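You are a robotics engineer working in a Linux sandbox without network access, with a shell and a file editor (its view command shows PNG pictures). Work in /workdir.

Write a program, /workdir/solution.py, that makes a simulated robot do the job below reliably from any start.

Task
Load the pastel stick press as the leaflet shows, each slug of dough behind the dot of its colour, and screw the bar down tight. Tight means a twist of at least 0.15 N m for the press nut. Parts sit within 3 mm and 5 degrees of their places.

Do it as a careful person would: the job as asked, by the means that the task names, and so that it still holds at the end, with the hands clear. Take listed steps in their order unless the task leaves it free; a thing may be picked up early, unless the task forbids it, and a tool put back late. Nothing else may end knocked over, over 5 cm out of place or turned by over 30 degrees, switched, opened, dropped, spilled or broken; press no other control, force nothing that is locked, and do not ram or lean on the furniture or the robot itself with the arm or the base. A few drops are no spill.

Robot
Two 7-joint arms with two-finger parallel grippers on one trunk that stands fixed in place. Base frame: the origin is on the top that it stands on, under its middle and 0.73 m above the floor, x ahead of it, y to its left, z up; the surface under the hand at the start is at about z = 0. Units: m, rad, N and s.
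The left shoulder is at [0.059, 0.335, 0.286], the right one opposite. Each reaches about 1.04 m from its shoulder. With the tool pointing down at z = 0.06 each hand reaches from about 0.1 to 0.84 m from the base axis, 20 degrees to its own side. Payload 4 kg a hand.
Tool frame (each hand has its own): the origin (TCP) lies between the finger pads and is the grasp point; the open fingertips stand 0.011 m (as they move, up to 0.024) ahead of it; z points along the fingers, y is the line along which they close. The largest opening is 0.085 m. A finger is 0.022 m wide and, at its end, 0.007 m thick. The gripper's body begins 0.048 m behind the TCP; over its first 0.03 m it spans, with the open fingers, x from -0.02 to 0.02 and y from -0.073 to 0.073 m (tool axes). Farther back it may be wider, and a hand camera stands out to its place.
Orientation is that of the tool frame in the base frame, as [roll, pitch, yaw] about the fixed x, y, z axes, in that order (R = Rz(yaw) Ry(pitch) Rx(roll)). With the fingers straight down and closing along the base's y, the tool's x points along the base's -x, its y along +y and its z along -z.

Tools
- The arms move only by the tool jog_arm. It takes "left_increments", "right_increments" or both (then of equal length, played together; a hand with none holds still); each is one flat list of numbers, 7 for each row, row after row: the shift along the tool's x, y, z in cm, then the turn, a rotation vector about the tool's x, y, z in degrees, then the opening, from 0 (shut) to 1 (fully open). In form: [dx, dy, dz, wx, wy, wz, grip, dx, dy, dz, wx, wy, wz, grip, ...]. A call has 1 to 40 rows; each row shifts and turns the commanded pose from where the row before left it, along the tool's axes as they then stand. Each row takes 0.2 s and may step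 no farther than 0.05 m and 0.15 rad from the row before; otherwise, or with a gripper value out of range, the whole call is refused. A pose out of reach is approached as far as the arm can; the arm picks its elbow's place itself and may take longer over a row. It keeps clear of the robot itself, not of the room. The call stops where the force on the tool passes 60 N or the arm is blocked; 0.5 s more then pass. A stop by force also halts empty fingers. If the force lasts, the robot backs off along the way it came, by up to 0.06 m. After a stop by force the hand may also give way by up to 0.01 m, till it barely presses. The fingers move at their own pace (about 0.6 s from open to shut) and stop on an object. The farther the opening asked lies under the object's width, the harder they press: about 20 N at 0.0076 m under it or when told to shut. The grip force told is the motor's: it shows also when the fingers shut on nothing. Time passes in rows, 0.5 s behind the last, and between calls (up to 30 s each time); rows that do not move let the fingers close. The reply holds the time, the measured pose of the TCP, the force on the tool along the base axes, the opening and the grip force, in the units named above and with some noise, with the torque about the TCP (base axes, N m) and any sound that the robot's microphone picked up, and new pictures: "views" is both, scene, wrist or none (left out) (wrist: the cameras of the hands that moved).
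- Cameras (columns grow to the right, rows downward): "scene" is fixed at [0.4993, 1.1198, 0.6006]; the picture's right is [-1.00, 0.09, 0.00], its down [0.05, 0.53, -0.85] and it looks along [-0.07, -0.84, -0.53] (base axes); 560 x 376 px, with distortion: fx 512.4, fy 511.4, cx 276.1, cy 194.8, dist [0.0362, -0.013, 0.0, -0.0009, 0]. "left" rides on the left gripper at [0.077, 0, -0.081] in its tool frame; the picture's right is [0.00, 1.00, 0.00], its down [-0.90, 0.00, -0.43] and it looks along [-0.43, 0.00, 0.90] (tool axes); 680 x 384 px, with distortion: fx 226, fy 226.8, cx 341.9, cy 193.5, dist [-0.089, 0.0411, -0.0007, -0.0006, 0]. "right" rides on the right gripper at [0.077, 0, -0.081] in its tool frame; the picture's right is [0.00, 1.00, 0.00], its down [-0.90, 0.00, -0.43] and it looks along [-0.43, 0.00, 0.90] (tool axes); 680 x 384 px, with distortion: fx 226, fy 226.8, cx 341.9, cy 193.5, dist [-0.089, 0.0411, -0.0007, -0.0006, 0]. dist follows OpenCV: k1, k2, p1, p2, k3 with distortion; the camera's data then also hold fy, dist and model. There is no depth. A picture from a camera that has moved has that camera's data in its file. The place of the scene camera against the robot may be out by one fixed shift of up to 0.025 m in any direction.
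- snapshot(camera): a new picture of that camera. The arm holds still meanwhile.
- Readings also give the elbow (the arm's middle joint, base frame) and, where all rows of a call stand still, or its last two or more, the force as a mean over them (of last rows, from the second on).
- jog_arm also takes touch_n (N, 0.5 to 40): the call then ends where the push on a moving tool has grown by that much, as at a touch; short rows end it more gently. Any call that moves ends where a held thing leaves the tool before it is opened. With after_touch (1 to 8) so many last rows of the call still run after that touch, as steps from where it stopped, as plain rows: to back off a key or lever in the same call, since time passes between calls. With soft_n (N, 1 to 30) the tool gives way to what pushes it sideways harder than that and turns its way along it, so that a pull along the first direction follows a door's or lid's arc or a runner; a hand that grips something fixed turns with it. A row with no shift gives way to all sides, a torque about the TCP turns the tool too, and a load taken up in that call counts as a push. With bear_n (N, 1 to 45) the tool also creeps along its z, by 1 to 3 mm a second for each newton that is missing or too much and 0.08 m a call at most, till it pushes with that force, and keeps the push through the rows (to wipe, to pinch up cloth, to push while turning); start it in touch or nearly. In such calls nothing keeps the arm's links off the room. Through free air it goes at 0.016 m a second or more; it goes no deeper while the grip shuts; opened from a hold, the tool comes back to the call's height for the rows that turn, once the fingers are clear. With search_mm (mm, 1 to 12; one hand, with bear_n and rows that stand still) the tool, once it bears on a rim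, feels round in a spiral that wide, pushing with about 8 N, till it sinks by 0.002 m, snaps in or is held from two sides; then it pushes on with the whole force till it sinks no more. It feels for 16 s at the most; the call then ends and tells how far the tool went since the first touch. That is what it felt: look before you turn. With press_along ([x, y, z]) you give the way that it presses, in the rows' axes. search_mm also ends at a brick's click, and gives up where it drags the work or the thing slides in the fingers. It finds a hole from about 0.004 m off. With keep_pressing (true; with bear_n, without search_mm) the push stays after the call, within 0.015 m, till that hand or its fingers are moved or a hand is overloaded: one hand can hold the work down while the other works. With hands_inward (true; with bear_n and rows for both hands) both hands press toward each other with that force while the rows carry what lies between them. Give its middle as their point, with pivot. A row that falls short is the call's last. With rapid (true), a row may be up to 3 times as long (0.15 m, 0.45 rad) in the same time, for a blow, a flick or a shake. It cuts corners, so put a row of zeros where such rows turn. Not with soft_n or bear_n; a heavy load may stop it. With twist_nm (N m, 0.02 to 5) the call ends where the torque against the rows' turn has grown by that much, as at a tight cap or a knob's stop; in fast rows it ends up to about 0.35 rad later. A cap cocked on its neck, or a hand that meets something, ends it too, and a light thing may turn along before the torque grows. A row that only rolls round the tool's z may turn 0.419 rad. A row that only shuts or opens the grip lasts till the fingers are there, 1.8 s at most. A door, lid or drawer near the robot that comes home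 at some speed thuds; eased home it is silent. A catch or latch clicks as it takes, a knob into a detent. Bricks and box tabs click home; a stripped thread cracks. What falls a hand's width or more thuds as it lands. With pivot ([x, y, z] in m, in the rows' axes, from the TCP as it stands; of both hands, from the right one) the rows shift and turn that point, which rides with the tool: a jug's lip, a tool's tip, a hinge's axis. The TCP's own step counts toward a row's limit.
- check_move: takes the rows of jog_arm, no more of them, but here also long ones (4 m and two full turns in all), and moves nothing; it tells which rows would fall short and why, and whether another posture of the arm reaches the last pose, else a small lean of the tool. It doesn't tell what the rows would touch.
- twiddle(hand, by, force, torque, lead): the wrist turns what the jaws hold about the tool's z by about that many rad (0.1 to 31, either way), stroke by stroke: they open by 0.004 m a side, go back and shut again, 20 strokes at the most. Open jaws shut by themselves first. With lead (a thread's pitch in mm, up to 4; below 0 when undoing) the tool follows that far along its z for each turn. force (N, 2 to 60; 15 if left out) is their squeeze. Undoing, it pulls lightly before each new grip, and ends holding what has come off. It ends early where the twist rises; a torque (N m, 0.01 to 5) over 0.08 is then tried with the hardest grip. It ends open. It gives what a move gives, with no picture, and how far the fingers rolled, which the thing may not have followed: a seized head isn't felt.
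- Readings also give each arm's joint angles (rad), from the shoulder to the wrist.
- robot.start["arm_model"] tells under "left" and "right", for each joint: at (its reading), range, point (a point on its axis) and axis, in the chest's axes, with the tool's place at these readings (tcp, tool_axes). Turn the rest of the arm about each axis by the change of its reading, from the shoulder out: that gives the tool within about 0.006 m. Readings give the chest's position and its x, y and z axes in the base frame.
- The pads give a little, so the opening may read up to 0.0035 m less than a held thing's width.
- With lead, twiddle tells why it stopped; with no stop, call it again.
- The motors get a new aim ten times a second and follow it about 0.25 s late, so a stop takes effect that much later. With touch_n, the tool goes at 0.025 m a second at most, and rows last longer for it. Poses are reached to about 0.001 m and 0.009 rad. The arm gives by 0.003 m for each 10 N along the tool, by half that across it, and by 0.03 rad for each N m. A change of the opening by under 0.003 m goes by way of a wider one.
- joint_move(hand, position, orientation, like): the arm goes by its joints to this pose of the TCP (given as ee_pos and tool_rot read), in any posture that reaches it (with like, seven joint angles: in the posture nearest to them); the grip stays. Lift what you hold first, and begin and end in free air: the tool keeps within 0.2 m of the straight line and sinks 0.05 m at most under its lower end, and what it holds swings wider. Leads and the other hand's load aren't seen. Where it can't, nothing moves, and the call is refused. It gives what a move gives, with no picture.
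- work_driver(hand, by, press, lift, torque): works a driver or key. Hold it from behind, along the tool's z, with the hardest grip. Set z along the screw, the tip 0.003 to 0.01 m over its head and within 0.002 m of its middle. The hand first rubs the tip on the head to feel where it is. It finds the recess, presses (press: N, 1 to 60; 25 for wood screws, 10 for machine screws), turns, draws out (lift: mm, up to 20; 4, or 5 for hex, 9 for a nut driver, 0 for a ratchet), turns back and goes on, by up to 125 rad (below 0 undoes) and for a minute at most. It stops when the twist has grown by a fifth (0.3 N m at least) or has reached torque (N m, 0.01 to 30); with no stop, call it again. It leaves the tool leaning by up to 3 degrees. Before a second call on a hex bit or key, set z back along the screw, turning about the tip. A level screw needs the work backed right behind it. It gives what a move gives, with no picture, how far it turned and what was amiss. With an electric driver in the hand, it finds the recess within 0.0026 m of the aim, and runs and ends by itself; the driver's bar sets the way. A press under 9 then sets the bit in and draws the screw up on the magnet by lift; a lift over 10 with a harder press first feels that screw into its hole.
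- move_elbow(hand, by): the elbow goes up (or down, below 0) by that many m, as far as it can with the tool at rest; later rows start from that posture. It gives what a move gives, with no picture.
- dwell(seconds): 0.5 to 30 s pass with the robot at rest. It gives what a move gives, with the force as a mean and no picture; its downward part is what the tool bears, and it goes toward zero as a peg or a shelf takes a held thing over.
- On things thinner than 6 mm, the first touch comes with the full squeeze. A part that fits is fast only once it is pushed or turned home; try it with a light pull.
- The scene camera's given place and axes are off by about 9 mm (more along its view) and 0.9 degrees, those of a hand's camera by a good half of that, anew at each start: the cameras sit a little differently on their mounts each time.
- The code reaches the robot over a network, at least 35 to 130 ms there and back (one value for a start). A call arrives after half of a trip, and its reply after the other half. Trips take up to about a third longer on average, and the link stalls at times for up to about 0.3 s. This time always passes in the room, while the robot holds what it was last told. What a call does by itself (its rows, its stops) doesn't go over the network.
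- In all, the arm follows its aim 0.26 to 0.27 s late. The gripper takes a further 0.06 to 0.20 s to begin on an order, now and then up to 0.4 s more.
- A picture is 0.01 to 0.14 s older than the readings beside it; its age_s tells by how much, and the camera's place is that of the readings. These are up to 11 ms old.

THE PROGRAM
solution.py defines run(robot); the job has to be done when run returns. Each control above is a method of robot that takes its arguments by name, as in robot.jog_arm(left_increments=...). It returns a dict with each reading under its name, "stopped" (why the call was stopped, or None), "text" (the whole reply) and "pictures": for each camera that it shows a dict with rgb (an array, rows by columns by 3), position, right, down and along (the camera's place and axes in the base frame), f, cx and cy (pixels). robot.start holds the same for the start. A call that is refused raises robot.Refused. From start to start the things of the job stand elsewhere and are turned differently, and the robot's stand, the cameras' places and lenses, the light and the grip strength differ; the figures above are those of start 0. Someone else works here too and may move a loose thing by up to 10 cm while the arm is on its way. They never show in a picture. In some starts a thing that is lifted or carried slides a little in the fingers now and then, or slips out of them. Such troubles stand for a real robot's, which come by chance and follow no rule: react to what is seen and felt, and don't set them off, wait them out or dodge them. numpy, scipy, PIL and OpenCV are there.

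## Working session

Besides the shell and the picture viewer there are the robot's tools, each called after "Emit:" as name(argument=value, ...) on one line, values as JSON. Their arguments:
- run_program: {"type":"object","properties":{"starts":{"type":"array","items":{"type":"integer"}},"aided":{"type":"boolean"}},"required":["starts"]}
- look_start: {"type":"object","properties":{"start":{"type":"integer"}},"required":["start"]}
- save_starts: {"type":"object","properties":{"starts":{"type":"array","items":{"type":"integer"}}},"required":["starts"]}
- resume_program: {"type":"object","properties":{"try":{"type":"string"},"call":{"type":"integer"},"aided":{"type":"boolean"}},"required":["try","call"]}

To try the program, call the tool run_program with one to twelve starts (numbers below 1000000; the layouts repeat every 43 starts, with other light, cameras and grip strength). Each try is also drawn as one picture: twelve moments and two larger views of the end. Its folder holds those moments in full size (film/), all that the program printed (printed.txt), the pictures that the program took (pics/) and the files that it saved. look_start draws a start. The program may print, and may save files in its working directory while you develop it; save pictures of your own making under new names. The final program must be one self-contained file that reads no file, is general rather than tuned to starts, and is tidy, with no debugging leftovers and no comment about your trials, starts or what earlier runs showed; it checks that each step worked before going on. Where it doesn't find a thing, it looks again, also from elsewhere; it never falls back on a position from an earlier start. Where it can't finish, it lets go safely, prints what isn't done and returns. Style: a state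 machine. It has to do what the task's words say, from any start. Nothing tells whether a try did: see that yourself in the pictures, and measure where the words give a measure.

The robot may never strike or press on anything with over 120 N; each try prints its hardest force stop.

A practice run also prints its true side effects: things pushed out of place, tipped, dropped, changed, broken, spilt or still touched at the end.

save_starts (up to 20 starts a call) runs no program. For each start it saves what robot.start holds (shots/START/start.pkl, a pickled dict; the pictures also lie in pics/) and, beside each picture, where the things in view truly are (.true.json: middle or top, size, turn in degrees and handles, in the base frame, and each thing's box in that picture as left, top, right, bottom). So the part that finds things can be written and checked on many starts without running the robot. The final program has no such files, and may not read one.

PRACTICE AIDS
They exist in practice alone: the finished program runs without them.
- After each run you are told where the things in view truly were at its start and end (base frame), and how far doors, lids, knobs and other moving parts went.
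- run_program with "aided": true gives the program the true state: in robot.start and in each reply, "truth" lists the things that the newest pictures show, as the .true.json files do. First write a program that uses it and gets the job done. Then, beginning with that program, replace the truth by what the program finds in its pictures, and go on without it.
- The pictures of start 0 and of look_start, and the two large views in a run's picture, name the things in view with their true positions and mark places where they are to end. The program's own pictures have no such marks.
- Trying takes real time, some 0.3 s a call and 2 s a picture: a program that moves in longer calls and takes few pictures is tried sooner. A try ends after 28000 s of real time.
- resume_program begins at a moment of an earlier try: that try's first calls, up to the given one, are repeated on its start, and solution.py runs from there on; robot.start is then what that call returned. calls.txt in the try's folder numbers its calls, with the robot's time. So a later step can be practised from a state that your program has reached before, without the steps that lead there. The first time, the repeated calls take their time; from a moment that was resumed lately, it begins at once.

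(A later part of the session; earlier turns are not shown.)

```bash
cd /workdir && ls dev/src && wc -l dev/src/* && cat dev/src/25_plan*
```

```text
00_head.py
10_geometry.py
12_shapes.py
13_steps.py
15_camera.py
16_fit.py
17_chart.py
18_find.py
19_bench.py
20_arm.py
25_plan.py
30_job.py
    28 dev/src/00_head.py
   113 dev/src/10_geometry.py
   163 dev/src/12_shapes.py
    28 dev/src/13_steps.py
   126 dev/src/15_camera.py
    90 dev/src/16_fit.py
    41 dev/src/17_chart.py
   221 dev/src/18_find.py
   322 dev/src/19_bench.py
   207 dev/src/20_arm.py
   364 dev/src/25_plan.py
   516 dev/src/30_job.py
  2219 total
# ---------------------------------------------------------------- planning

BITES = {TUBE: 24.0, PLATE: 8.0, RAMMER: 17.0, BAR: 11.5, NUT: 11.0, **dict.fromkeys(SLUGS, 14.0)}    # fingers' overlap
PITCHES = vec(0, -12, 12, -24, 24, -35, 35, -45, 45, -56, 56) * DEG
SPINS, FINE_SPINS = np.arange(0, 360, 15) * DEG, np.arange(0, 360, 6) * DEG
ROLLS = np.arange(-2.2, 2.3, 0.2)      # of the wrist while it turns a nut
FLAT_ROLLS = vec(0, -52, 52, -128, 128) * DEG      # with which the plate or the bar may be set on the bench
HEIGHTS, BOWS = vec(80, 100, 125, 152, 190, 240, 300, 360), (0, 40, -40, 90, -90)      # of the ways that are tried
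STEEPEST = -0.5                        # the fingers point down by at least this much
AMPLE = 30.0                           # more clearance than this is not worked out


@dataclass
class Plan:
    """How one part is to be picked up and where it is to be put."""
    arm: Arm
    grasp: Pose
    load: Thing        # the part in the tool frame
    width: float
    opening: float
    cost: float
    goal: Pose = None  # of the part
    staged: bool = False               # whether the goal is on the bench
    doubted: bool = False              # whether the part has been measured twice


def cheapest(plans):
    return min(filter(None, plans), key=lambda plan: plan.cost, default=None)


class Planner:
    """Chooses grasps, ways and viewpoints that are in reach and clear of all that is known."""

    def __init__(self, bench, arms):
        self.bench, self.arms = bench, arms
        self.shunned = []              # arms and poses that have given trouble
        self.used_eyes = []

    def clearance(self, arm, poses, gap, load=None, ignore=(), alone=False):
        """For each pose, how far the arm and its load keep from all else; alone leaves out the other arm."""
        centres, radii = arm.balls(poses, gap, load)
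        radii = np.broadcast_to(radii, centres.shape[:2])
        room = (self.leeway() - self.bench.overhang(centres)).min(-1)
        room -= 35 * (centres[..., 2] > 450)       # things may hang on the wall
        room[:, -12:] = np.inf
        room[centres[..., 2] < radii + 0.5] = 0
        for thing in self.bench.besides(*ignore) + self.bench.fixtures:
            near = norm(centres - thing.middle) < thing.shape.extent + radii + AMPLE
            near[:, -12:] &= thing.shape is not PEDESTAL
            room[near] = np.minimum(room[near], thing.distance(centres[near]))
        for other in () if alone else set(self.arms) - {arm}:
            (places,), sizes = other.balls([other.aim], other.gap)
            bulky = radii > 15
            apart = norm(centres[bulky][:, None] - places) - sizes - 25
            room[bulky] = np.minimum(room[bulky], apart.min(1))
        return np.minimum((room - radii).min(1), AMPLE)

    def leeway(self):
        """How far a hand may pass beyond each side of the bench; it keeps off the side behind the leaflet."""
        sides = heading(bearing(self.bench.frame.axes[:, 0]) + np.arange(4) * PI / 2)
        excess = np.maximum(np.tile(self.bench.high - self.bench.low, 2) - BENCH_DEPTH, 0)
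        for leaflet in self.bench.every(LEAFLET):
            return np.where(sides @ leaflet.axis < -0.6, -12 - excess, 160.0)
        return np.full(4, 130.0)

    def dislike(self, arm, pose):
        return sum(6 + 12 * (bad.angle_to(pose) < 0.45)
                   for user, bad in self.shunned if user is arm and norm(bad.at - pose.at) < 65)

    # -- grasps

    @staticmethod
    def end_holds(part, pitch):
        """Holds on the part's upper end, with the fingers at this pitch to its axis: spot, axes, width and cost."""
        shape = part.shape
        depth = BITES[shape] - 8
        for end, height in ((np.eye(3), shape.height - depth), (turn(vec(PI, 0, 0)), depth)):
            frame = part.pose.axes @ end
            if frame[2, 2] < (0.5 if shape.headed and height == depth else -0.4):
                continue
            if not shape.round:
                for spin, x in product((0, PI), [0] if pitch else range(-60, 61, 15)):    # it pivots on a pad's corner
                    yield part.pose.outer(vec(x, 0, height)), frame @ tool_axes(spin, pitch), shape.width, abs(x) / 10
                continue
            frame = frame @ yawed(bearing(frame[2]))
            height = max(height, 7.0)
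            yield from ((part.pose.outer(UP * height), frame @ tool_axes(spin, pitch), 2 * shape.radius(height), 0)
                        for spin in (SPINS if abs(pitch) < 30 * DEG else FINE_SPINS))

    @staticmethod
    def body_holds(part, pitch):
        """Holds from above on a toppled part: across it, or on both its ends."""
        shape = part.shape
        side = unit(np.cross(UP, part.axis))
        frame = np.array([part.axis, side, np.cross(part.axis, side)]).T
        for flip in (0, PI):
            for share in (0.2, 0.5, 0.85) if not shape.headed else (0.3, 0.7, 0.85):
                height = share * shape.height
                spot = part.pose.outer(UP * height)
                yield spot, frame @ tool_axes(flip, pitch), 2 * shape.radius(height), 4 * abs(share - 0.5)
            for off in (0, -6, 6):
                yield part.middle + off * side, frame @ tool_axes(flip + PI / 2, pitch), shape.height, 6 + abs(off) / 2

    @staticmethod
    def edge_holds(part, pitch):
        """Holds on the upper edge of the plate or the bar, where it does not lie on its face."""
        shape, side = part.shape, np.sign(part.pose.axes[2, 1])
        frame = part.pose.axes @ turn(vec(-side * PI / 2, 0, 0))
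        for spin, x in product((0, PI), [0] if pitch else range(-60, 61, 15)):
            spot = part.pose.outer(vec(x, side * (shape.width / 2 - 2), shape.height / 2))
            yield spot, frame @ tool_axes(spin, pitch), shape.height, abs(x) / 5

    def grasps(self, arm, part, holds):
        """Those of the holds that this arm can take, the easiest first."""
        shape, plans = part.shape, []
        for spot, axes, width, cost in holds:
            grasp = Pose(spot - (fingertip(width) - 8) * axes[:, 2], axes)
            corners = grasp.outer(np.array([(a * 11, b * (width / 2 + 11), fingertip(width)) for a, b in CORNERS]))
            floor = np.minimum(self.bench.ground(corners), spot[2] - 5) if shape.round else 0.0
            lift = max(0.0, np.max(floor + 2 - corners[:, 2]))
            grasp = grasp.shifted(UP * lift)
            if lift < 9 and axes[2, 2] < STEEPEST and arm.reaches(grasp) and arm.reaches(grasp.shifted(UP * 100)):
                held = grasp.inverse() @ part.pose
                if not shape.headed and held.axes[2, 2] > 0:
                    held = held @ Pose(UP * shape.height, turn(vec(PI, 0, 0)))
                cost += lift / 2 + self.dislike(arm, grasp) + self.strain(arm, grasp) + 0.8 * arm.aim.angle_to(grasp)
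                plans.append(Plan(arm, grasp, Thing(shape, held), width, width, cost))
        options = []
        for width in {plan.width for plan in plans}:
            alike = [plan for plan in plans if plan.width == width]
            for spare in (12.0, 7.0, 3.5):
                rooms = self.clearance(arm, [plan.grasp for plan in alike], width + 2 * spare, None, [part], alone=True)
                options += [replace(plan, opening=width + 2 * spare, cost=plan.cost + 30 / min(room, spare))
                            for plan, room in zip(alike, rooms) if room > 1]
        return sorted(options, key=lambda plan: plan.cost)

    @staticmethod
    def strain(arm, pose):
        """Grows as a pose nears the limits of the arm."""
        span, joints = norm(arm.wrist(pose) - arm.shoulder), np.abs(arm.posture(pose))
        return max(0, span - 690, 290 - span) / 8 + 8 * max(0, joints[6] - 2.4) + 2 * joints[4]

    def puttings(self, plan, goal, part):
        """The plan completed with each turn of the goal in which the hand can put its load there."""
        arm, options = plan.arm, []
        for spin in SPINS if plan.load.shape.round else (0, PI):
            turned = Pose(goal.at, yawed(spin) @ goal.axes)
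            pose = turned @ plan.load.pose.inverse()
            lifted = Pose(at_height(pose.at, 185), pose.axes)
            if pose.axes[2, 2] < STEEPEST and arm.reaches(pose) and arm.reaches(lifted):
                cost = self.dislike(arm, pose) + self.strain(arm, pose)
                cost += 0.2 * abs(arm.posture(pose)[6] - arm.posture(plan.grasp)[6])
                cost += 2 * abs(pose.axes[:, 1] @ self.bench.base.pose.axes[:, 0])       # fingers beside the studs
                if turned.axes[2, 2] < 0.2:
                    cost += self.regrasp_cost(turned)
                options.append((turned, pose, cost))
        poses = [pose for _, pose, _ in options]
        rooms = self.clearance(arm, poses, plan.width + 10, None, [part], alone=True) if poses else []
        return [replace(plan, goal=turned, cost=plan.cost + cost + 30 / min(room, 10))
                for (turned, _, cost), room in zip(options, rooms) if room > 1]

    def regrasp_cost(self, pose):
        """How awkward it would be for the working arm to come at the top end of a part that lies so."""
        out, axis = at_height(pose.at - self.arms[0].shoulder, 0), pose.axes[:, 2]
        return 15 * norm(np.cross(unit(out), axis)) + max(abs(norm(out + 230 * axis) - 520) - 120, 0) / 5

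    def transfer(self, part, holds, goals):
        """The best plan to take the part by one of holds(part, pitch) and bring it to one of goals(plan), or None."""
        best = None
        for rank, arm in enumerate(self.arms):
            for pitch in PITCHES:
                toll = 35 * rank + abs(pitch) / DEG / 5
                if best and best.cost < toll + 6:
                    break
                for plan in self.grasps(arm, part, holds(part, pitch))[:1 if part.upright else 4]:
                    plan.cost += toll
                    options = [option for goal in goals(plan) for option in self.puttings(plan, goal, part)]
                    best = cheapest([best, *options])
        return best

    def free_spots(self, near):
        """A few clear places on the bench, in easy reach of the working arm."""
        spots = self.bench.spots(near, 1000, 20)
        span = norm((spots - self.arms[0].shoulder)[:, :2])
        merit = 40 + np.minimum(self.bench.room(spots + UP * 8), 80) - norm(spots - near) / 20
        merit *= (span > 290) & (span < 620) & (self.bench.overhang(spots).max(-1) < -70) & (norm(spots) > 200)
        return spots[peaks(spots, merit, 4, 80)]

    @staticmethod
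    def laid(plan, spot):
        """The pose in which the plan's load lies on its side at the spot, with the hand as upright as may be."""
        shape, axis = plan.load.shape, plan.load.axis
        tipped = 20 * DEG * (shape is NUT)             # a nut would roll: it is let fall on its hub
        up = unit(-UP + axis[2] * axis) * np.cos(tipped) + axis * np.sin(tipped)
        axes = TOOL_DOWN @ turn(turn_between(up, -UP)) @ plan.load.pose.axes
        return Pose(spot + UP * (shape.width / 2 + 4 + 25 * tipped) - axes @ shape.middle, axes)

    def standing_up(self, part):
        """A plan to stand a round part on a clear place, or to lay it there so that it can be stood up next."""
        spots = self.free_spots(part.middle)
        plan = self.transfer(part, self.end_holds, lambda _: [level_pose(*spot[:2], 3) for spot in spots])
        if not part.upright and (not plan or plan.cost > 40):
            holds = self.end_holds if part.axis[2] < -0.8 else self.body_holds
            other = self.transfer(part, holds, lambda plan: [self.laid(plan, spot) for spot in spots])
            plan = cheapest([plan, other and replace(other, cost=other.cost + 25)])
        return plan

    def strips(self, part, near):
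        """Poses for the plate or the bar on clear strips of the bench: level, or leaning so far that it settles so."""
        shape, goals = part.shape, []
        spots = self.bench.spots(near, 450, 15)
        for yaw in bearing(part.pose.axes[:, 0]) + vec(0, -30, 30, -60, 60, 90) * DEG:
            lanes = spots[:, None] + np.outer(np.linspace(-0.5, 0.5, 17), shape.length * heading(yaw)) + UP * 8
            room = np.minimum(self.bench.room(lanes, part).min(1), 45)
            merit = (room > 28) * (60 + room - norm(spots - near) / 20)
            merit *= 1 - abs(heading(yaw) @ part.pose.axes[:, 1]) / 20
            goals += [(merit[i], spots[i], yaw) for i in peaks(spots, merit, 2, 60)]
        poses = []
        for (_, spot, yaw), roll in product(sorted(goals, key=lambda goal: -goal[0])[:4], FLAT_ROLLS):
            axes = yawed(yaw) @ turn(vec(roll, 0, 0))
            height = np.abs(axes[2]) @ (0, shape.width, shape.height) / 2
            poses.append(Pose(spot + UP * (height + 2) - axes @ shape.middle, axes))
        return poses

    def laying_flat(self, part):
        """A plan to lay the plate or the bar on a clear strip."""
        goals = self.strips(part, part.middle)
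        return cheapest(self.transfer(part, holds, lambda _: goals) for holds in (self.end_holds, self.edge_holds))

    def plan(self, part, step):
        """Straight onto the press where the part lies well; else to a place on the bench where it will."""
        bench, flat = self.bench, not part.shape.round
        seat = bench.base.pose @ level_pose(step.x, 0, step.release)
        direct = self.transfer(part, self.end_holds, lambda _: [seat]) if part.upright or flat else None
        if direct and not (flat and (abs(part.pose.axes[2, 1]) > 0.2 or bench.on_press(part))):
            return direct
        plan = self.laying_flat(part) if flat else self.standing_up(part)
        return replace(plan, staged=True, cost=plan.cost + 30) if plan else direct

    def shelving(self, plan, part):
        """A plan to put the held part back on the bench, or None."""
        if part.shape.round:
            goals = [Pose(at_height(spot, plan.goal.at[2] if plan.staged else 3), plan.goal.axes)
                     for spot in self.free_spots(plan.arm.aim.at)]
        else:
            goals = self.strips(part, plan.arm.aim.at) or [plan.grasp @ plan.load.pose]
        return cheapest(option for goal in goals for option in self.puttings(replace(plan, staged=True), goal, part))

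    def stroke(self, nut, arms):
        """The arm with which to turn a nut, and the poses of its longest clear stroke, screwing down."""
        options = []
        for rank, arm in enumerate(arms):
            azimuth = bearing(nut.middle - arm.shoulder)
            for lean in vec(0, -1.5, 1.5, -3, 3, -4, 4, -5, 5, -6, 6):
                frame = Pose(nut.middle, turn(heading(azimuth + PI / 2) * lean * DEG))
                grip = UP * (fingertip(NUT.width) - 3)
                poses = [frame @ Pose(grip, tool_axes(azimuth + PI - roll)) for roll in ROLLS]
                rooms = self.clearance(arm, poses, NUT.width + 12, None, self.bench.every(BAR, NUT), alone=True)
                runs, _ = ndimage.label(rooms > 3)
                longest = 1 + np.bincount(runs, minlength=2)[1:].argmax()
                poses = [pose for pose, run in zip(poses, runs) if run == longest]
                if len(poses) > 3 and REACH_MIN - 8 < norm(arm.wrist(poses[0]) - arm.shoulder) < REACH_MAX:
                    cost = 7 * abs(lean) + 60 * rank + 100 / len(poses) + self.dislike(arm, poses[0])
                    options.append((cost, arm, poses))
        if not options:
            raise Trouble("there is no room to turn the nut")
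        return min(options, key=lambda option: option[0])[1:]

    # -- ways

    def leg(self, arm, start, goal):
        """The lowest clear way from start to goal, or None; a load goes round things rather than over them."""
        gap, ways = max(arm.gap, arm.opening), []
        end_rooms = self.clearance(arm, [start, goal], gap, arm.load) - 1
        hanging = 25 if not arm.load else 25 + arm.load.shape.height - BITES[arm.load.shape]
        side = unit(np.cross(UP, goal.at - start.at))
        choices = [(height, bow) for height in hanging + HEIGHTS for bow in BOWS]
        for height, bow in choices if arm.load else sorted(choices, key=lambda choice: abs(choice[1])):
            ends = [Pose(at_height(pose.at, max(height, pose.at[2])), pose.axes) for pose in (start, goal)]
            direct = [ends[0], *arm.swing(*ends)]
            bends = bow * np.sin(np.linspace(0, PI, len(direct)))
            way = [arm.drawn_in(pose.shifted(bend * side)) for pose, bend in zip(direct, bends)]
            if bow and not all(arm.reaches(pose) for pose in way[1:-1]):
                continue
            gone = norm((np.array([pose.at for pose in way])[:, None] - [start.at, goal.at])[..., :2])
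            rooms = self.clearance(arm, way, gap, arm.load)
            if np.all(rooms >= np.minimum(14, (np.maximum(end_rooms, 2) + gone / 6).min(1))):
                return way + [goal]
            ways.append((rooms.min(), way))
        room, way = max(ways, key=lambda option: option[0])
        return way + [goal] if room >= min(0, end_rooms[0]) else None

    def route(self, arm, goal):
        """A clear way from where the hand is to the goal; where it is hemmed in, back by its last stops."""
        way, start = [], arm.aim
        for stop in [*arm.stops[:-8:-1], goal]:
            if leg := self.leg(arm, start, goal):
                return way + leg
            if leg := self.leg(arm, start, stop):
                way, start = way + leg, stop
        raise Trouble(f"the {arm.name} hand has no clear way")

    def parking(self, arm, other, target):
        """A pose high over the bench, out of the other arm's way to the target."""
        poses = [arm.folded(azimuth * DEG, radius) for azimuth in range(-100, 101, 10) for radius in (200, 300, 400)]
        rooms = self.clearance(arm, poses, FULL_GAP, alone=True)
        lane = np.linspace(other.shoulder, target, 8)[:, :2]
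        return max(zip(poses, rooms), key=lambda option: norm(option[0].at[:2] - lane).min() + 30 * option[1])[0]

    # -- viewpoints

    def circuit(self, arm, target):
        """Poses that show the target from all round."""
        facings = bearing(target - arm.shoulder) + vec(40, 135, 225, 320) * DEG
        poses = [pose for yaw in facings for pose in self.viewpoints(arm, target, tool_axes(yaw), [(0, 26)])]
        return self.tour(arm, poses)

    @staticmethod
    def tour(arm, poses):
        """The poses in an order that saves the arm some way."""
        tour, poses = [arm.aim], list(poses)
        while poses:
            here = arm.posture(tour[-1])
            tour.append(poses.pop(np.argmin([norm(arm.posture(pose) - here) for pose in poses])))
        return tour[1:]

    def stations(self, arm, spots, count, centre, within):
        """Poses high over the bench and near centre that together show the spots best, away from those used before."""
        camera = arm.first_view
        poses = [Pose(at_height(arm.shoulder + radius * heading(azimuth), 325), tool_axes(azimuth + roll))
                 for radius in (290, 400, 510, 620) for azimuth in np.arange(-PI / 2, PI / 2, 90 / radius)
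                 for roll in vec(35, 90, 180, 270, 325) * DEG]
        poses = [pose for pose in poses if norm((pose.at - centre)[:2]) < within]
        poses = [pose for pose, room in zip(poses, self.clearance(arm, poses, FULL_GAP))
                 if room > 15 and not self.dislike(arm, pose)]
        cameras = [camera.taken_from(pose) for pose in poses]
        covers, eyes = np.array([each.cover(spots) for each in cameras]), np.array([each.eye.at for each in cameras])
        fresh = np.prod([np.where(norm(eyes - eye) < 40, 0.7, 1) for eye in self.used_eyes], 0) * np.ones(len(poses))
        chosen, total = [], 1.0
        for _ in range(min(count, len(poses))):
            best = np.argmax(fresh * (covers / total ** 2).sum(1))
            chosen.append(poses[best])
            self.used_eyes.append(eyes[best])
            total = total + covers[best]
            fresh *= np.minimum(norm(eyes - eyes[best]) / 150, 1)
        return self.tour(arm, chosen)

    def viewpoints(self, arm, target, axes, sights):
        """Poses with about these axes that show the target from close by, along each (sideways, forward) sight."""
        chosen = []
        for sideways, forward in sights:
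            options = []
            for distance, share, pitch in product((175, 215, 260, 320), (1, 0.6, 0.25), (0, -0.3, 0.3, -0.6, 0.6)):
                leaning = axes @ turn(vec(0, pitch, 0))
                sight = unit(vec(-np.tan(forward * DEG), np.tan(share * sideways * DEG), 1))
                pose = Pose(target - leaning @ (CAMERA_MOUNT.at + distance * sight), leaning)
                if pose.at[2] > 105 and leaning[2, 2] < -0.6 and arm.reaches(pose):
                    options.append((distance / 100 + 2 * (1 - share) + 2 * abs(pitch) + self.dislike(arm, pose), pose))
            poses = [pose for _, pose in sorted(options, key=lambda option: option[0])]
            rooms = self.clearance(arm, poses, arm.opening, arm.load) if poses else []
            chosen += [pose for pose, room in zip(poses, rooms) if room > 14][:1]
        return chosen
```

```bash
cd /workdir && cat dev/src/30_job* | head -420
```

```text
# ---------------------------------------------------------------- the job

SIDE_SIGHTS = [(-36, 12), (36, 12)]
ALL_SIGHTS = [(-36, 8), (0, 33), (36, 8)]
SQUEEZE = 9.0                          # how far under a part's width the fingers are told to shut
TIGHT = 0.27                           # N m; the task asks for 0.15 at least
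THREAD = 1.25                          # the posts' pitch
FEELING = [(0, 0), (0, 0), (-1.5, 0), (1.5, 0), (0, -1.3), (0, 1.3), (-3, 0), (3, 0),
           (-1.7, 1.5), (1.7, -1.5), (1.7, 1.5), (-1.7, -1.5)]           # along the tool's x and y
MOST_TRIES = 14                        # at any one step


def turns(first, second):
    """The nuts to turn, and how far over the bar each is to stop. The first stops short, or it would tip the bar."""
    return [(first, 0.9), (second, 0), (first, 0), (second, 0)]


class State(Enum):
    PREPARE = auto()
    SURVEY = auto()
    CALIBRATE = auto()
    CHOOSE = auto()
    SEARCH = auto()
    LOCATE = auto()
    PICK = auto()
    SET_DOWN = auto()
    INSERT = auto()
    VERIFY = auto()
    SCREW = auto()
    INSPECT = auto()
    REVIEW = auto()
    RECOVER = auto()
    RETIRE = auto()
    DONE = auto()


class Job:
    """The state machine. Each state is the method of its name, which gives the next state."""

    def __init__(self, robot):
        self.link = Link(robot)
        self.arms = [Arm(self.link, name) for name in ("left", "right")]      # the working arm comes first
        self.arm = None                # the arm in use
        self.bench = Bench([arm.shoulder for arm in self.arms])
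        self.planner = Planner(self.bench, self.arms)
        self.centre = None             # of the work
        self.views = []                # that one state leaves to the next
        self.astray = False            # whether something has gone astray since the last survey
        self.steps = leaflet_steps(SLUGS)
        self.step = self.part = self.plan = None
        self.mishap = None             # the step at which something last went astray
        self.turns = turns(*NUT_STEPS)
        self.tries = Counter()

    def run(self):
        state = State.PREPARE
        while state is not State.DONE:
            try:
                state = getattr(self, state.name.lower())()
            except Trouble as trouble:
                print(f"{state.name.lower()}: {trouble}")
                self.tries[self.step] += 1
                state = State.RECOVER if self.tries[self.step] <= MOST_TRIES else State.RETIRE

    # -- moving

    def travel(self, goal, look=False):
        arm = self.arm
        if not look and norm(goal.at - arm.aim.at) + 100 * goal.angle_to(arm.aim) < 5:
            return
        way = None
        try:
            way = self.planner.route(arm, goal)
            arm.follow(paced(arm.aim, way, ease=2.0) + [goal] * look, look=look)
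        except Trouble:
            self.check_hold()
            self.astray |= way is not None
            self.planner.shunned.append((arm, goal))
            raise
        arm.stops.append(goal)
        self.check_hold()

    def rise(self, height):
        aim = self.arm.aim
        if aim.at[2] < height:
            self.arm.move(self.arm.drawn_in(Pose(at_height(aim.at, height), aim.axes)), ease=10.0)

    def use(self, arm, target=None):
        """Changes to this arm, with the other one out of its way to the target."""
        if arm is not self.arm:
            self.travel(self.arm.home if arm is self.arms[0] else self.planner.parking(self.arm, arm, target))
            self.tidy_elbow()
            self.arm = arm
        self.tidy_elbow()

    def tidy_elbow(self):
        if self.arm.askew:
            with suppress(Trouble):
                self.rise(260)
            self.arm.straighten()

    # -- holding

    @property
    def holds(self):
        return self.arm.load is not None and abs(self.arm.gap - self.plan.width) < 4.5

    @property
    def foot(self):
        """The height of the held part's foot."""
        return (self.arm.pose @ self.arm.load.pose).at[2]

    def check_hold(self):
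        if self.arm.load and not self.holds:
            raise Trouble(f"the {self.part.shape.name} has left the fingers")

    def held_true(self, view):
        """Measures how the plate or the bar lies in the fingers. Gives whether it lies as it was meant to."""
        arm, load = self.arm, copy(self.arm.load)
        views = [View(view.picture, arm.lens, level_pose(0, 0), arm.gap)]
        fit([load], views, play=HELD_PLAY, reach=5)
        if outline_match(load, views) < 0.45 - 0.03 * self.tries[self.step] or load.pose.angle_to(arm.load.pose) > 3 * DEG:
            return False
        arm.load = load
        return True

    def holding_at(self, pose):
        """The pose of the hand that has its load in this pose."""
        return pose @ self.arm.load.pose.inverse()

    def align(self, pose):
        """Corrects what the arm's readings show its load to be off the pose by."""
        arm = self.arm
        for _ in range(3):
            held = arm.pose @ arm.load.pose
            miss = (pose.at - held.at) * (1, 1, 0)
            twist = 0.0 if arm.load.shape.round else wrap(bearing(pose.axes[:, 0]) - bearing(held.axes[:, 0]))
            if norm(miss) + POST_X * abs(twist) < 0.5:
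                return
            arm.follow([Pose(arm.aim.at + 0.7 * miss, yawed(0.7 * twist) @ arm.aim.axes)])

    def lower(self, step):
        """Lowers the load till it touches, giving way sideways. Gives whether it has come all the way down."""
        arm = self.arm
        down = step.release + min(6.0, 0.62 * (step.mouth - step.release))
        for _ in range(3):
            arm.move(arm.aim.shifted(UP * (step.release - 2 - self.foot)), pace=3.0, touch_n=5, soft_n=1.5)
            self.check_hold()
            if not down < self.foot < step.mouth - 7:
                break
            arm.move(arm.aim.shifted(UP * 3), pace=1.5, soft_n=1.5)
        return self.foot <= down

    def let_go(self):
        arm = self.arm
        self.part.pose = arm.pose @ arm.load.pose
        arm.load = None
        arm.set_opening(self.plan.width + 10)
        closing = arm.aim.axes[:, 1]
        arm.move(arm.aim.shifted(32 * unit(UP - closing[2] * closing)), pace=8.0, ease=8.0)

    def turn_nut(self, nut, height):
        """Turns a nut, stroke by stroke, to the height or till it is tight. Gives whether it is tight."""
        arm = self.arm
        arm.opening = NUT.width + 16
        way = 1 if nut.pose.at[2] > height else -1
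        for _ in range(40):
            left = way * (nut.pose.at[2] - height) * 2 * PI / THREAD
            stroke = self.planner.stroke(nut, [arm])[1][::way]
            if left < 0.5:
                break
            self.travel(stroke[0].shifted(UP * 18))
            arm.move(stroke[0], pace=5.0, ease=1.0, touch_n=5)
            angle = min(left, ROLLS[len(stroke) - 1] - ROLLS[0])
            squeeze = np.interp(NUT_SEAT - nut.pose.at[2], [0.5, 2.5], [15, 40])   # past the seat, the fingers slip
            rolled, tight = arm.twiddle(way * angle, squeeze, TIGHT if way > 0 else 3 * TIGHT, way * THREAD)
            nut.pose = nut.pose.shifted(-UP * way * THREAD * rolled / (2 * PI))
            arm.set_opening(NUT.width + 16)
            arm.move(arm.aim.shifted(UP * 18), pace=8.0)
            if tight:
                return True
        return False

    # -- looking

    def look_from(self, poses):
        views = []
        for pose in poses:
            self.travel(pose, look=True)
            views.append(self.arm.view())
            if pose.at[2] > 300:
                self.tidy_elbow()
        if not views:
            raise Trouble("there is no place to look from")
        return views

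    def look_round(self, target):
        if not self.arm.load:
            self.arm.opening = FULL_GAP
        return self.look_from(self.planner.circuit(self.arm, target))

    def look_closely(self, target, axes, sights):
        poses = self.planner.viewpoints(self.arm, target, axes, sights) or self.planner.circuit(self.arm, target)
        if poses and norm(poses[0].at - self.arm.aim.at) > norm(poses[-1].at - self.arm.aim.at):
            poses.reverse()
        return self.look_from(poses)

    def find_press(self):
        """Looks for the press from all round, and from high up if it has gone from its place."""
        bench, base = self.bench, self.bench.base
        for _ in range(3):
            expected = base.middle
            views = self.look_round(at_height(expected, 100))
            if not bench.refind(base, views):
                stations = self.planner.stations(self.arm, bench.spots(expected, 500, 40), 5, expected, 400)
                bench.refind(base, self.look_from(stations))
            elif norm(base.middle - expected) < 40:
                return views
        raise Trouble("the press is not where it was")

    def look_at_press(self, look):
        """Measures the press in the views that look() takes; again if it has moved."""
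        base = self.bench.base
        for _ in range(3):
            expected, views = base.balls, look()
            shift = norm(base.balls - expected).max() if self.bench.refind(base, views) else np.inf
            if shift < 5:
                return views
            if shift > 12:
                self.find_press()
        raise Trouble("the press does not show clearly")

    def look_at_seat(self, step, axes):
        """Looks at a step's place on the press from two sides."""
        seat = vec(step.x, 0, max(45.0, step.seat))
        return self.look_at_press(lambda: self.look_closely(self.bench.base.pose.outer(seat), axes, SIDE_SIGHTS))

    def sits(self, step, axes):
        """Whether the step's part is in its place; where it does not seem to be, a look from all round decides."""
        arm, bench = self.arm, self.bench
        arm.opening = 60.0
        seat = vec(step.x, 0, max(60.0, step.seat))
        return (bench.check_seat(step, self.look_at_seat(step, axes))
                or bench.check_seat(step, self.look_at_press(lambda: self.look_round(bench.base.pose.outer(seat)))))

    def check_seats(self, shape):
        """Looks which of the places for parts of this shape are filled. Gives the views from all round."""
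        self.use(self.arms[0])
        views = self.find_press()
        for step in self.steps:
            if step.shape is shape and (step in self.bench.seated) != self.bench.check_seat(step, views):
                self.sits(step, self.arm.aim.axes)
        return views

    def measure_nut(self, step, axes):
        """The nut on its post, at the mean of the heights seen and reckoned where the two agree."""
        reckoned = self.bench.seated[step].pose.at[2]
        if not self.sits(step, axes):
            self.astray = True
            raise Trouble(f"{step.name} is not on its post")
        nut = self.bench.seated[step]
        if abs(doubt := reckoned - nut.pose.at[2]) < 2:
            nut.pose = nut.pose.shifted(UP * doubt / 2)
        return nut

    # -- states

    def prepare(self):
        """Finds the bench in the first pictures, picks the arm nearer to the work and lifts both hands."""
        scene = View(self.link.robot.start["pictures"]["scene"], Lens())
        self.centre = self.bench.trace_outline([scene] + [arm.first_view for arm in self.arms])
        self.arms.sort(key=lambda arm: norm(arm.shoulder - self.centre))
        for self.arm in self.arms:
            self.rise(330)
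        return State.SURVEY

    def survey(self):
        """Looks over the whole work, from other places each time, and takes stock of all that is loose."""
        arm, bench = self.arms[0], self.bench
        self.use(arm)
        self.rise(200)
        arm.opening = FULL_GAP
        spots = bench.spots(self.centre, 1100, 40)
        spots = spots[norm(spots - self.centre) < 480 + 20 * self.tries[self.step]]
        within = 500 if bench.every(LEAFLET) else 240
        self.views += self.look_from(self.planner.stations(arm, spots, 12, self.centre, within))
        views, self.views = self.views, []
        if not arm.calibrated:
            bench.calibrate(arm.lens, views, self.centre)
            views = self.views = [view.renewed() for view in views]
            bench.trace_outline(views)
        fixed = bench.every(BASE, LEAFLET) + list(bench.seated.values())
        bench.things = fixed + [thing for thing in bench.besides(*fixed) if thing.score > SURELY and not self.astray]
        for leaflet in bench.every(LEAFLET):
            bench.refind(leaflet, views)
        bench.take_stock(views, self.centre, 1200)
        if not bench.every(LEAFLET) and not arm.calibrated and self.tries[None] < 2:
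            raise Trouble("the leaflet is not in view")
        self.astray = False
        return State.CHOOSE if arm.calibrated else State.CALIBRATE

    def calibrate(self):
        """Learns just how the camera sits on the hand in use: things must show in one place from all round."""
        arm, bench = self.arm, self.bench
        marks, play, views, reaches = [bench.base], LEVEL_PLAY, self.views, (4, 3)
        if arm is not self.arms[0]:
            marks = [copy(thing) for thing in bench.every(BASE, PLATE, BAR, *RACKS)]
            play, reaches = play / 100, (10, 8, 6, 4, 3)
            spots = np.vstack([mark.balls[::40, :3] for mark in marks])
            views = self.look_from(self.planner.stations(arm, spots, 7, self.centre, 600))
        views = views + self.look_from(self.planner.circuit(arm, at_height(bench.base.middle, 100)) or [arm.aim])
        for reach in reaches:
            fit(marks, views, bench.loose(TUBE, RAMMER, *SLUGS), play, lens=arm.lens, reach=reach)
        arm.calibrated, self.views = True, []
        if arm is not self.arms[0]:
            return State.CHOOSE
        self.steps = leaflet_steps(bench.read_dots(views))
        return State.CHOOSE if bench.complete else State.SURVEY

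    def choose(self):
        """Takes the leaflet's next step, and the part for it that is easiest to fetch."""
        self.step = step = next((step for step in self.steps if step not in self.bench.seated), None)
        if not step:
            return State.SCREW if self.turns else State.RETIRE
        plans = [(part, plan) for part in self.bench.loose(step.shape)
                 if part.score >= CLEARLY and (plan := self.planner.plan(part, step))]
        if not plans:
            return State.SEARCH
        self.part, self.plan = min(plans, key=lambda pair: pair[1].cost)
        if step is self.mishap and not step.shape.round and not self.bench.on_press(self.part):
            return State.REVIEW
        return State.LOCATE

    def search(self):
        """Looks from all round at each place where the part for the step has shown only faintly."""
        bench, shape = self.bench, self.step.shape
        self.use(self.arms[0])
        for part in ranked(bench.loose(shape)):
            part.score, least = 0.0, max(FAINTLY, CLEARLY - 0.02 * self.tries[self.step])
            seen = self.planner.circuit(self.arm, part.middle) and bench.refind(part, self.look_round(part.middle))
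            if not seen or part.score < least:
                bench.discard(part)
            elif self.planner.plan(part, self.step):
                part.score = max(part.score, CLEARLY)
                return State.CHOOSE
        self.astray = True
        raise Trouble(f"no {shape.name} is in view and in reach")

    def locate(self):
        """Measures the part and its neighbours from close by, and plans the grasp anew."""
        bench, part = self.bench, self.part
        self.use(self.plan.arm, part.middle)
        if not self.arm.calibrated:
            return State.CALIBRATE
        self.arm.opening = 60.0
        expected = part.middle
        views = self.look_closely(expected, self.plan.grasp.axes, ALL_SIGHTS)
        if not bench.refind(part, views):
            bench.discard(part)
            self.astray = True
            raise Trouble(f"the {part.shape.name} is not where it was seen")
        for thing in bench.besides(part, bench.base, *bench.every(LEAFLET), *bench.seated.values()):
            if thing.distance(part.middle) < 90 and sum(view.cover(thing.middle) > 0.8 for view in views) > 1:
                bench.refind(thing, views)
        confirmed = self.plan.doubted and norm(part.middle - expected) < 3
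        self.plan = self.planner.plan(part, self.step)
        if not self.plan or self.plan.arm is not self.arm or norm(part.middle - expected) > 35:
            raise Trouble(f"the {part.shape.name} needs another approach")
        self.plan.doubted = confirmed
        return State.PICK

    def pick(self):
        """Makes sure that the part is still there, grips it and lifts it."""
        arm, plan, part = self.arm, self.plan, self.part
        arm.set_opening(plan.opening)
        self.travel(plan.grasp.shifted(UP * 45), look=True)
        if not plan.doubted and not self.bench.shows(part, [arm.view()]) and self.tries[self.step] < MOST_TRIES - 3:
            plan.doubted = True
            self.tries[self.step] += 0.5
            return State.LOCATE
        self.planner.shunned.append((arm, plan.grasp))
        if not arm.can_move(plan.grasp):
            raise Trouble(f"the {part.shape.name} is out of reach")
        if all(arm.move(plan.grasp, pace=5.0, ease=1.0, touch_n=5) and arm.pose.at[2] > plan.grasp.at[2] + 2.5
               for _ in range(2)):
            raise Trouble(f"the fingers met something on the way to the {part.shape.name}")
        arm.set_opening(plan.width - SQUEEZE)
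        held = arm.pose.inverse() @ plan.grasp @ plan.load.pose
        arm.load = Thing(part.shape, plan.load.pose.shifted((held.at - plan.load.pose.at) * (1, 0, 1)))
        if not self.holds:
            self.bench.discard(part)
            raise Trouble(f"the fingers did not get the {part.shape.name}")
        self.bench.things.remove(part)
        arm.move(arm.aim.shifted(UP * 14), pace=5.0, ease=5.0)
        self.check_hold()
        if not (part.shape.round or plan.staged or self.held_true(arm.view())):
            self.plan = replace(plan, goal=plan.grasp @ plan.load.pose, staged=True)
            return State.SET_DOWN
        self.planner.shunned.pop()
        return State.SET_DOWN if plan.staged else State.INSERT

    def set_down(self):
        """Puts the part on a clear place of the bench, to grip it afresh from there."""
        arm, down = self.arm, self.holding_at(self.plan.goal)
        self.travel(down.shifted(UP * 15))
        for _ in range(2):
            if arm.pose.at[2] > down.at[2]:
                arm.move(down.shifted(-UP * 10), pace=2.0, touch_n=4)
        self.check_hold()
        self.let_go()
        if not self.part.shape.round:
            self.part.pose = level_pose(*self.part.middle[:2], 0, bearing(self.part.pose.axes[:, 0]))
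        self.bench.things.append(self.part)
        self.tries[self.step] += 0.5
        return State.CHOOSE if self.tries[self.step] <= MOST_TRIES else State.RETIRE

    def insert(self):
        """Lowers the part onto its place by feel, and tries a little to the side wherever it is caught."""
        arm, step, base = self.arm, self.step, self.bench.base
        over = (base.pose.inverse() @ self.plan.goal).shifted(UP * (step.mouth + 4 - step.release))
```

```bash
cd /workdir && cat dev/src/30_job* | tail -n +421
```

```text
        if step.shape.round:
            self.look_at_press(lambda: self.look_from([self.holding_at(base.pose @ over).shifted(UP * 20)]))
        elif not self.held_true(self.look_at_seat(step, self.holding_at(base.pose @ over).axes)[-1]):
            raise Trouble(f"the {step.name} has shifted in the fingers")
        self.travel(self.holding_at(base.pose @ over).shifted(UP * 20))
        for offset in FEELING:
            aim = (base.pose @ over).shifted(arm.aim.axes @ vec(*offset, 0) * (1, 1, 0))
            arm.move(self.holding_at(aim), pace=4.0, ease=1.0, touch_n=8)
            self.align(aim)
            if self.lower(step):
                self.let_go()
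                return State.VERIFY
            if (slide := self.foot - step.mouth) > 3:
                arm.load.pose = arm.load.pose.shifted(-UP @ arm.pose.axes * slide)
                raise Trouble(f"the {step.shape.name} meets the press too early")
            arm.move(arm.aim.shifted(UP * max(aim.at[2] - self.foot, 3)), pace=4.0, ease=4.0, soft_n=2)
        raise Trouble(f"the {step.shape.name} does not go onto its place")

    def verify(self):
        """Looks whether the part sits in its place."""
        if not self.sits(self.step, self.arm.aim.axes):
            self.astray = True
            raise Trouble(f"{self.step.name} is not in its place")
        self.turns = turns(*NUT_STEPS[::-1])
        return State.CHOOSE

    def screw(self):
        """Makes the next turn of a nut, and looks whether the nut has come to its height."""
        step, short = self.turns[0]
        arm, stroke = self.planner.stroke(self.bench.seated[step], self.arms)
        self.use(arm, self.bench.seated[step].middle)
        if not arm.calibrated:
            return State.CALIBRATE
        axes = stroke[len(stroke) // 2].axes
        tight = self.turn_nut(self.measure_nut(step, axes), NUT_SEAT + (short or -3))
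        if self.measure_nut(step, axes).pose.at[2] > NUT_SEAT + short + 2.2:
            if tight:
                self.turns = turns(*sorted(NUT_STEPS, key=lambda each: each is step))
            raise Trouble(f"{step.name} has not come down")
        if not short and not tight:
            raise Trouble(f"{step.name} has not come tight")
        self.turns.pop(0)
        return State.CHOOSE

    def inspect(self):
        """After something has gone astray: looks which places of the step's kind are filled."""
        self.views, self.mishap = self.check_seats((self.step or self.steps[-1]).shape), self.step
        return State.SURVEY

    def review(self):
        """Before the plate or the bar goes on after a fall: looks whether it has knocked anything off the press."""
        self.check_seats(self.steps[self.steps.index(self.step) - 1].shape)
        self.mishap = None
        return State.CHOOSE

    def recover(self):
        """Gets the hand clear. A part that it still holds is put down, and what has gone astray is looked for."""
        arm, self.views = self.arm, []
        if not self.arms[0].calibrated:
            return State.PREPARE
        if self.holds:
            if self.foot < self.step.mouth + 10:
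                arm.move(arm.aim.shifted(UP * (self.step.mouth + 10 - self.foot)), pace=5.0, ease=5.0, soft_n=2)
            self.plan = self.planner.shelving(self.plan, self.part) or self.plan
            return State.SET_DOWN if self.plan.staged else State.INSERT
        if arm.load:
            arm.load, self.astray = None, True
            arm.set_opening(max(self.plan.opening, arm.gap + 6))
        try:
            self.rise(200)
        except Trouble:
            arm.straighten()
        if self.astray:
            return State.INSPECT
        return State.SURVEY if self.step and not self.bench.loose(self.step.shape) else State.CHOOSE

    def retire(self):
        """Puts down what is held, takes the hand clear and tells what is not done."""
        with suppress(Trouble):
            if self.arm and self.holds and self.recover() is State.SET_DOWN:
                self.set_down()
        with suppress(Trouble):
            if self.arm and self.holds:
                self.arm.move(self.arm.aim.shifted(-UP * self.foot), pace=5.0, touch_n=4)
                self.let_go()
        with suppress(Trouble):
            if self.arm:
                self.rise(330)
        undone = [step.name for step in self.steps if step not in self.bench.seated]
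        undone += ["tightening the nuts"] * bool(undone or self.turns)
        print("Not done: " + ", ".join(undone) if undone else "The press is loaded and both nuts are tight.")
        return State.DONE


def run(robot):
    Job(robot).run()
```

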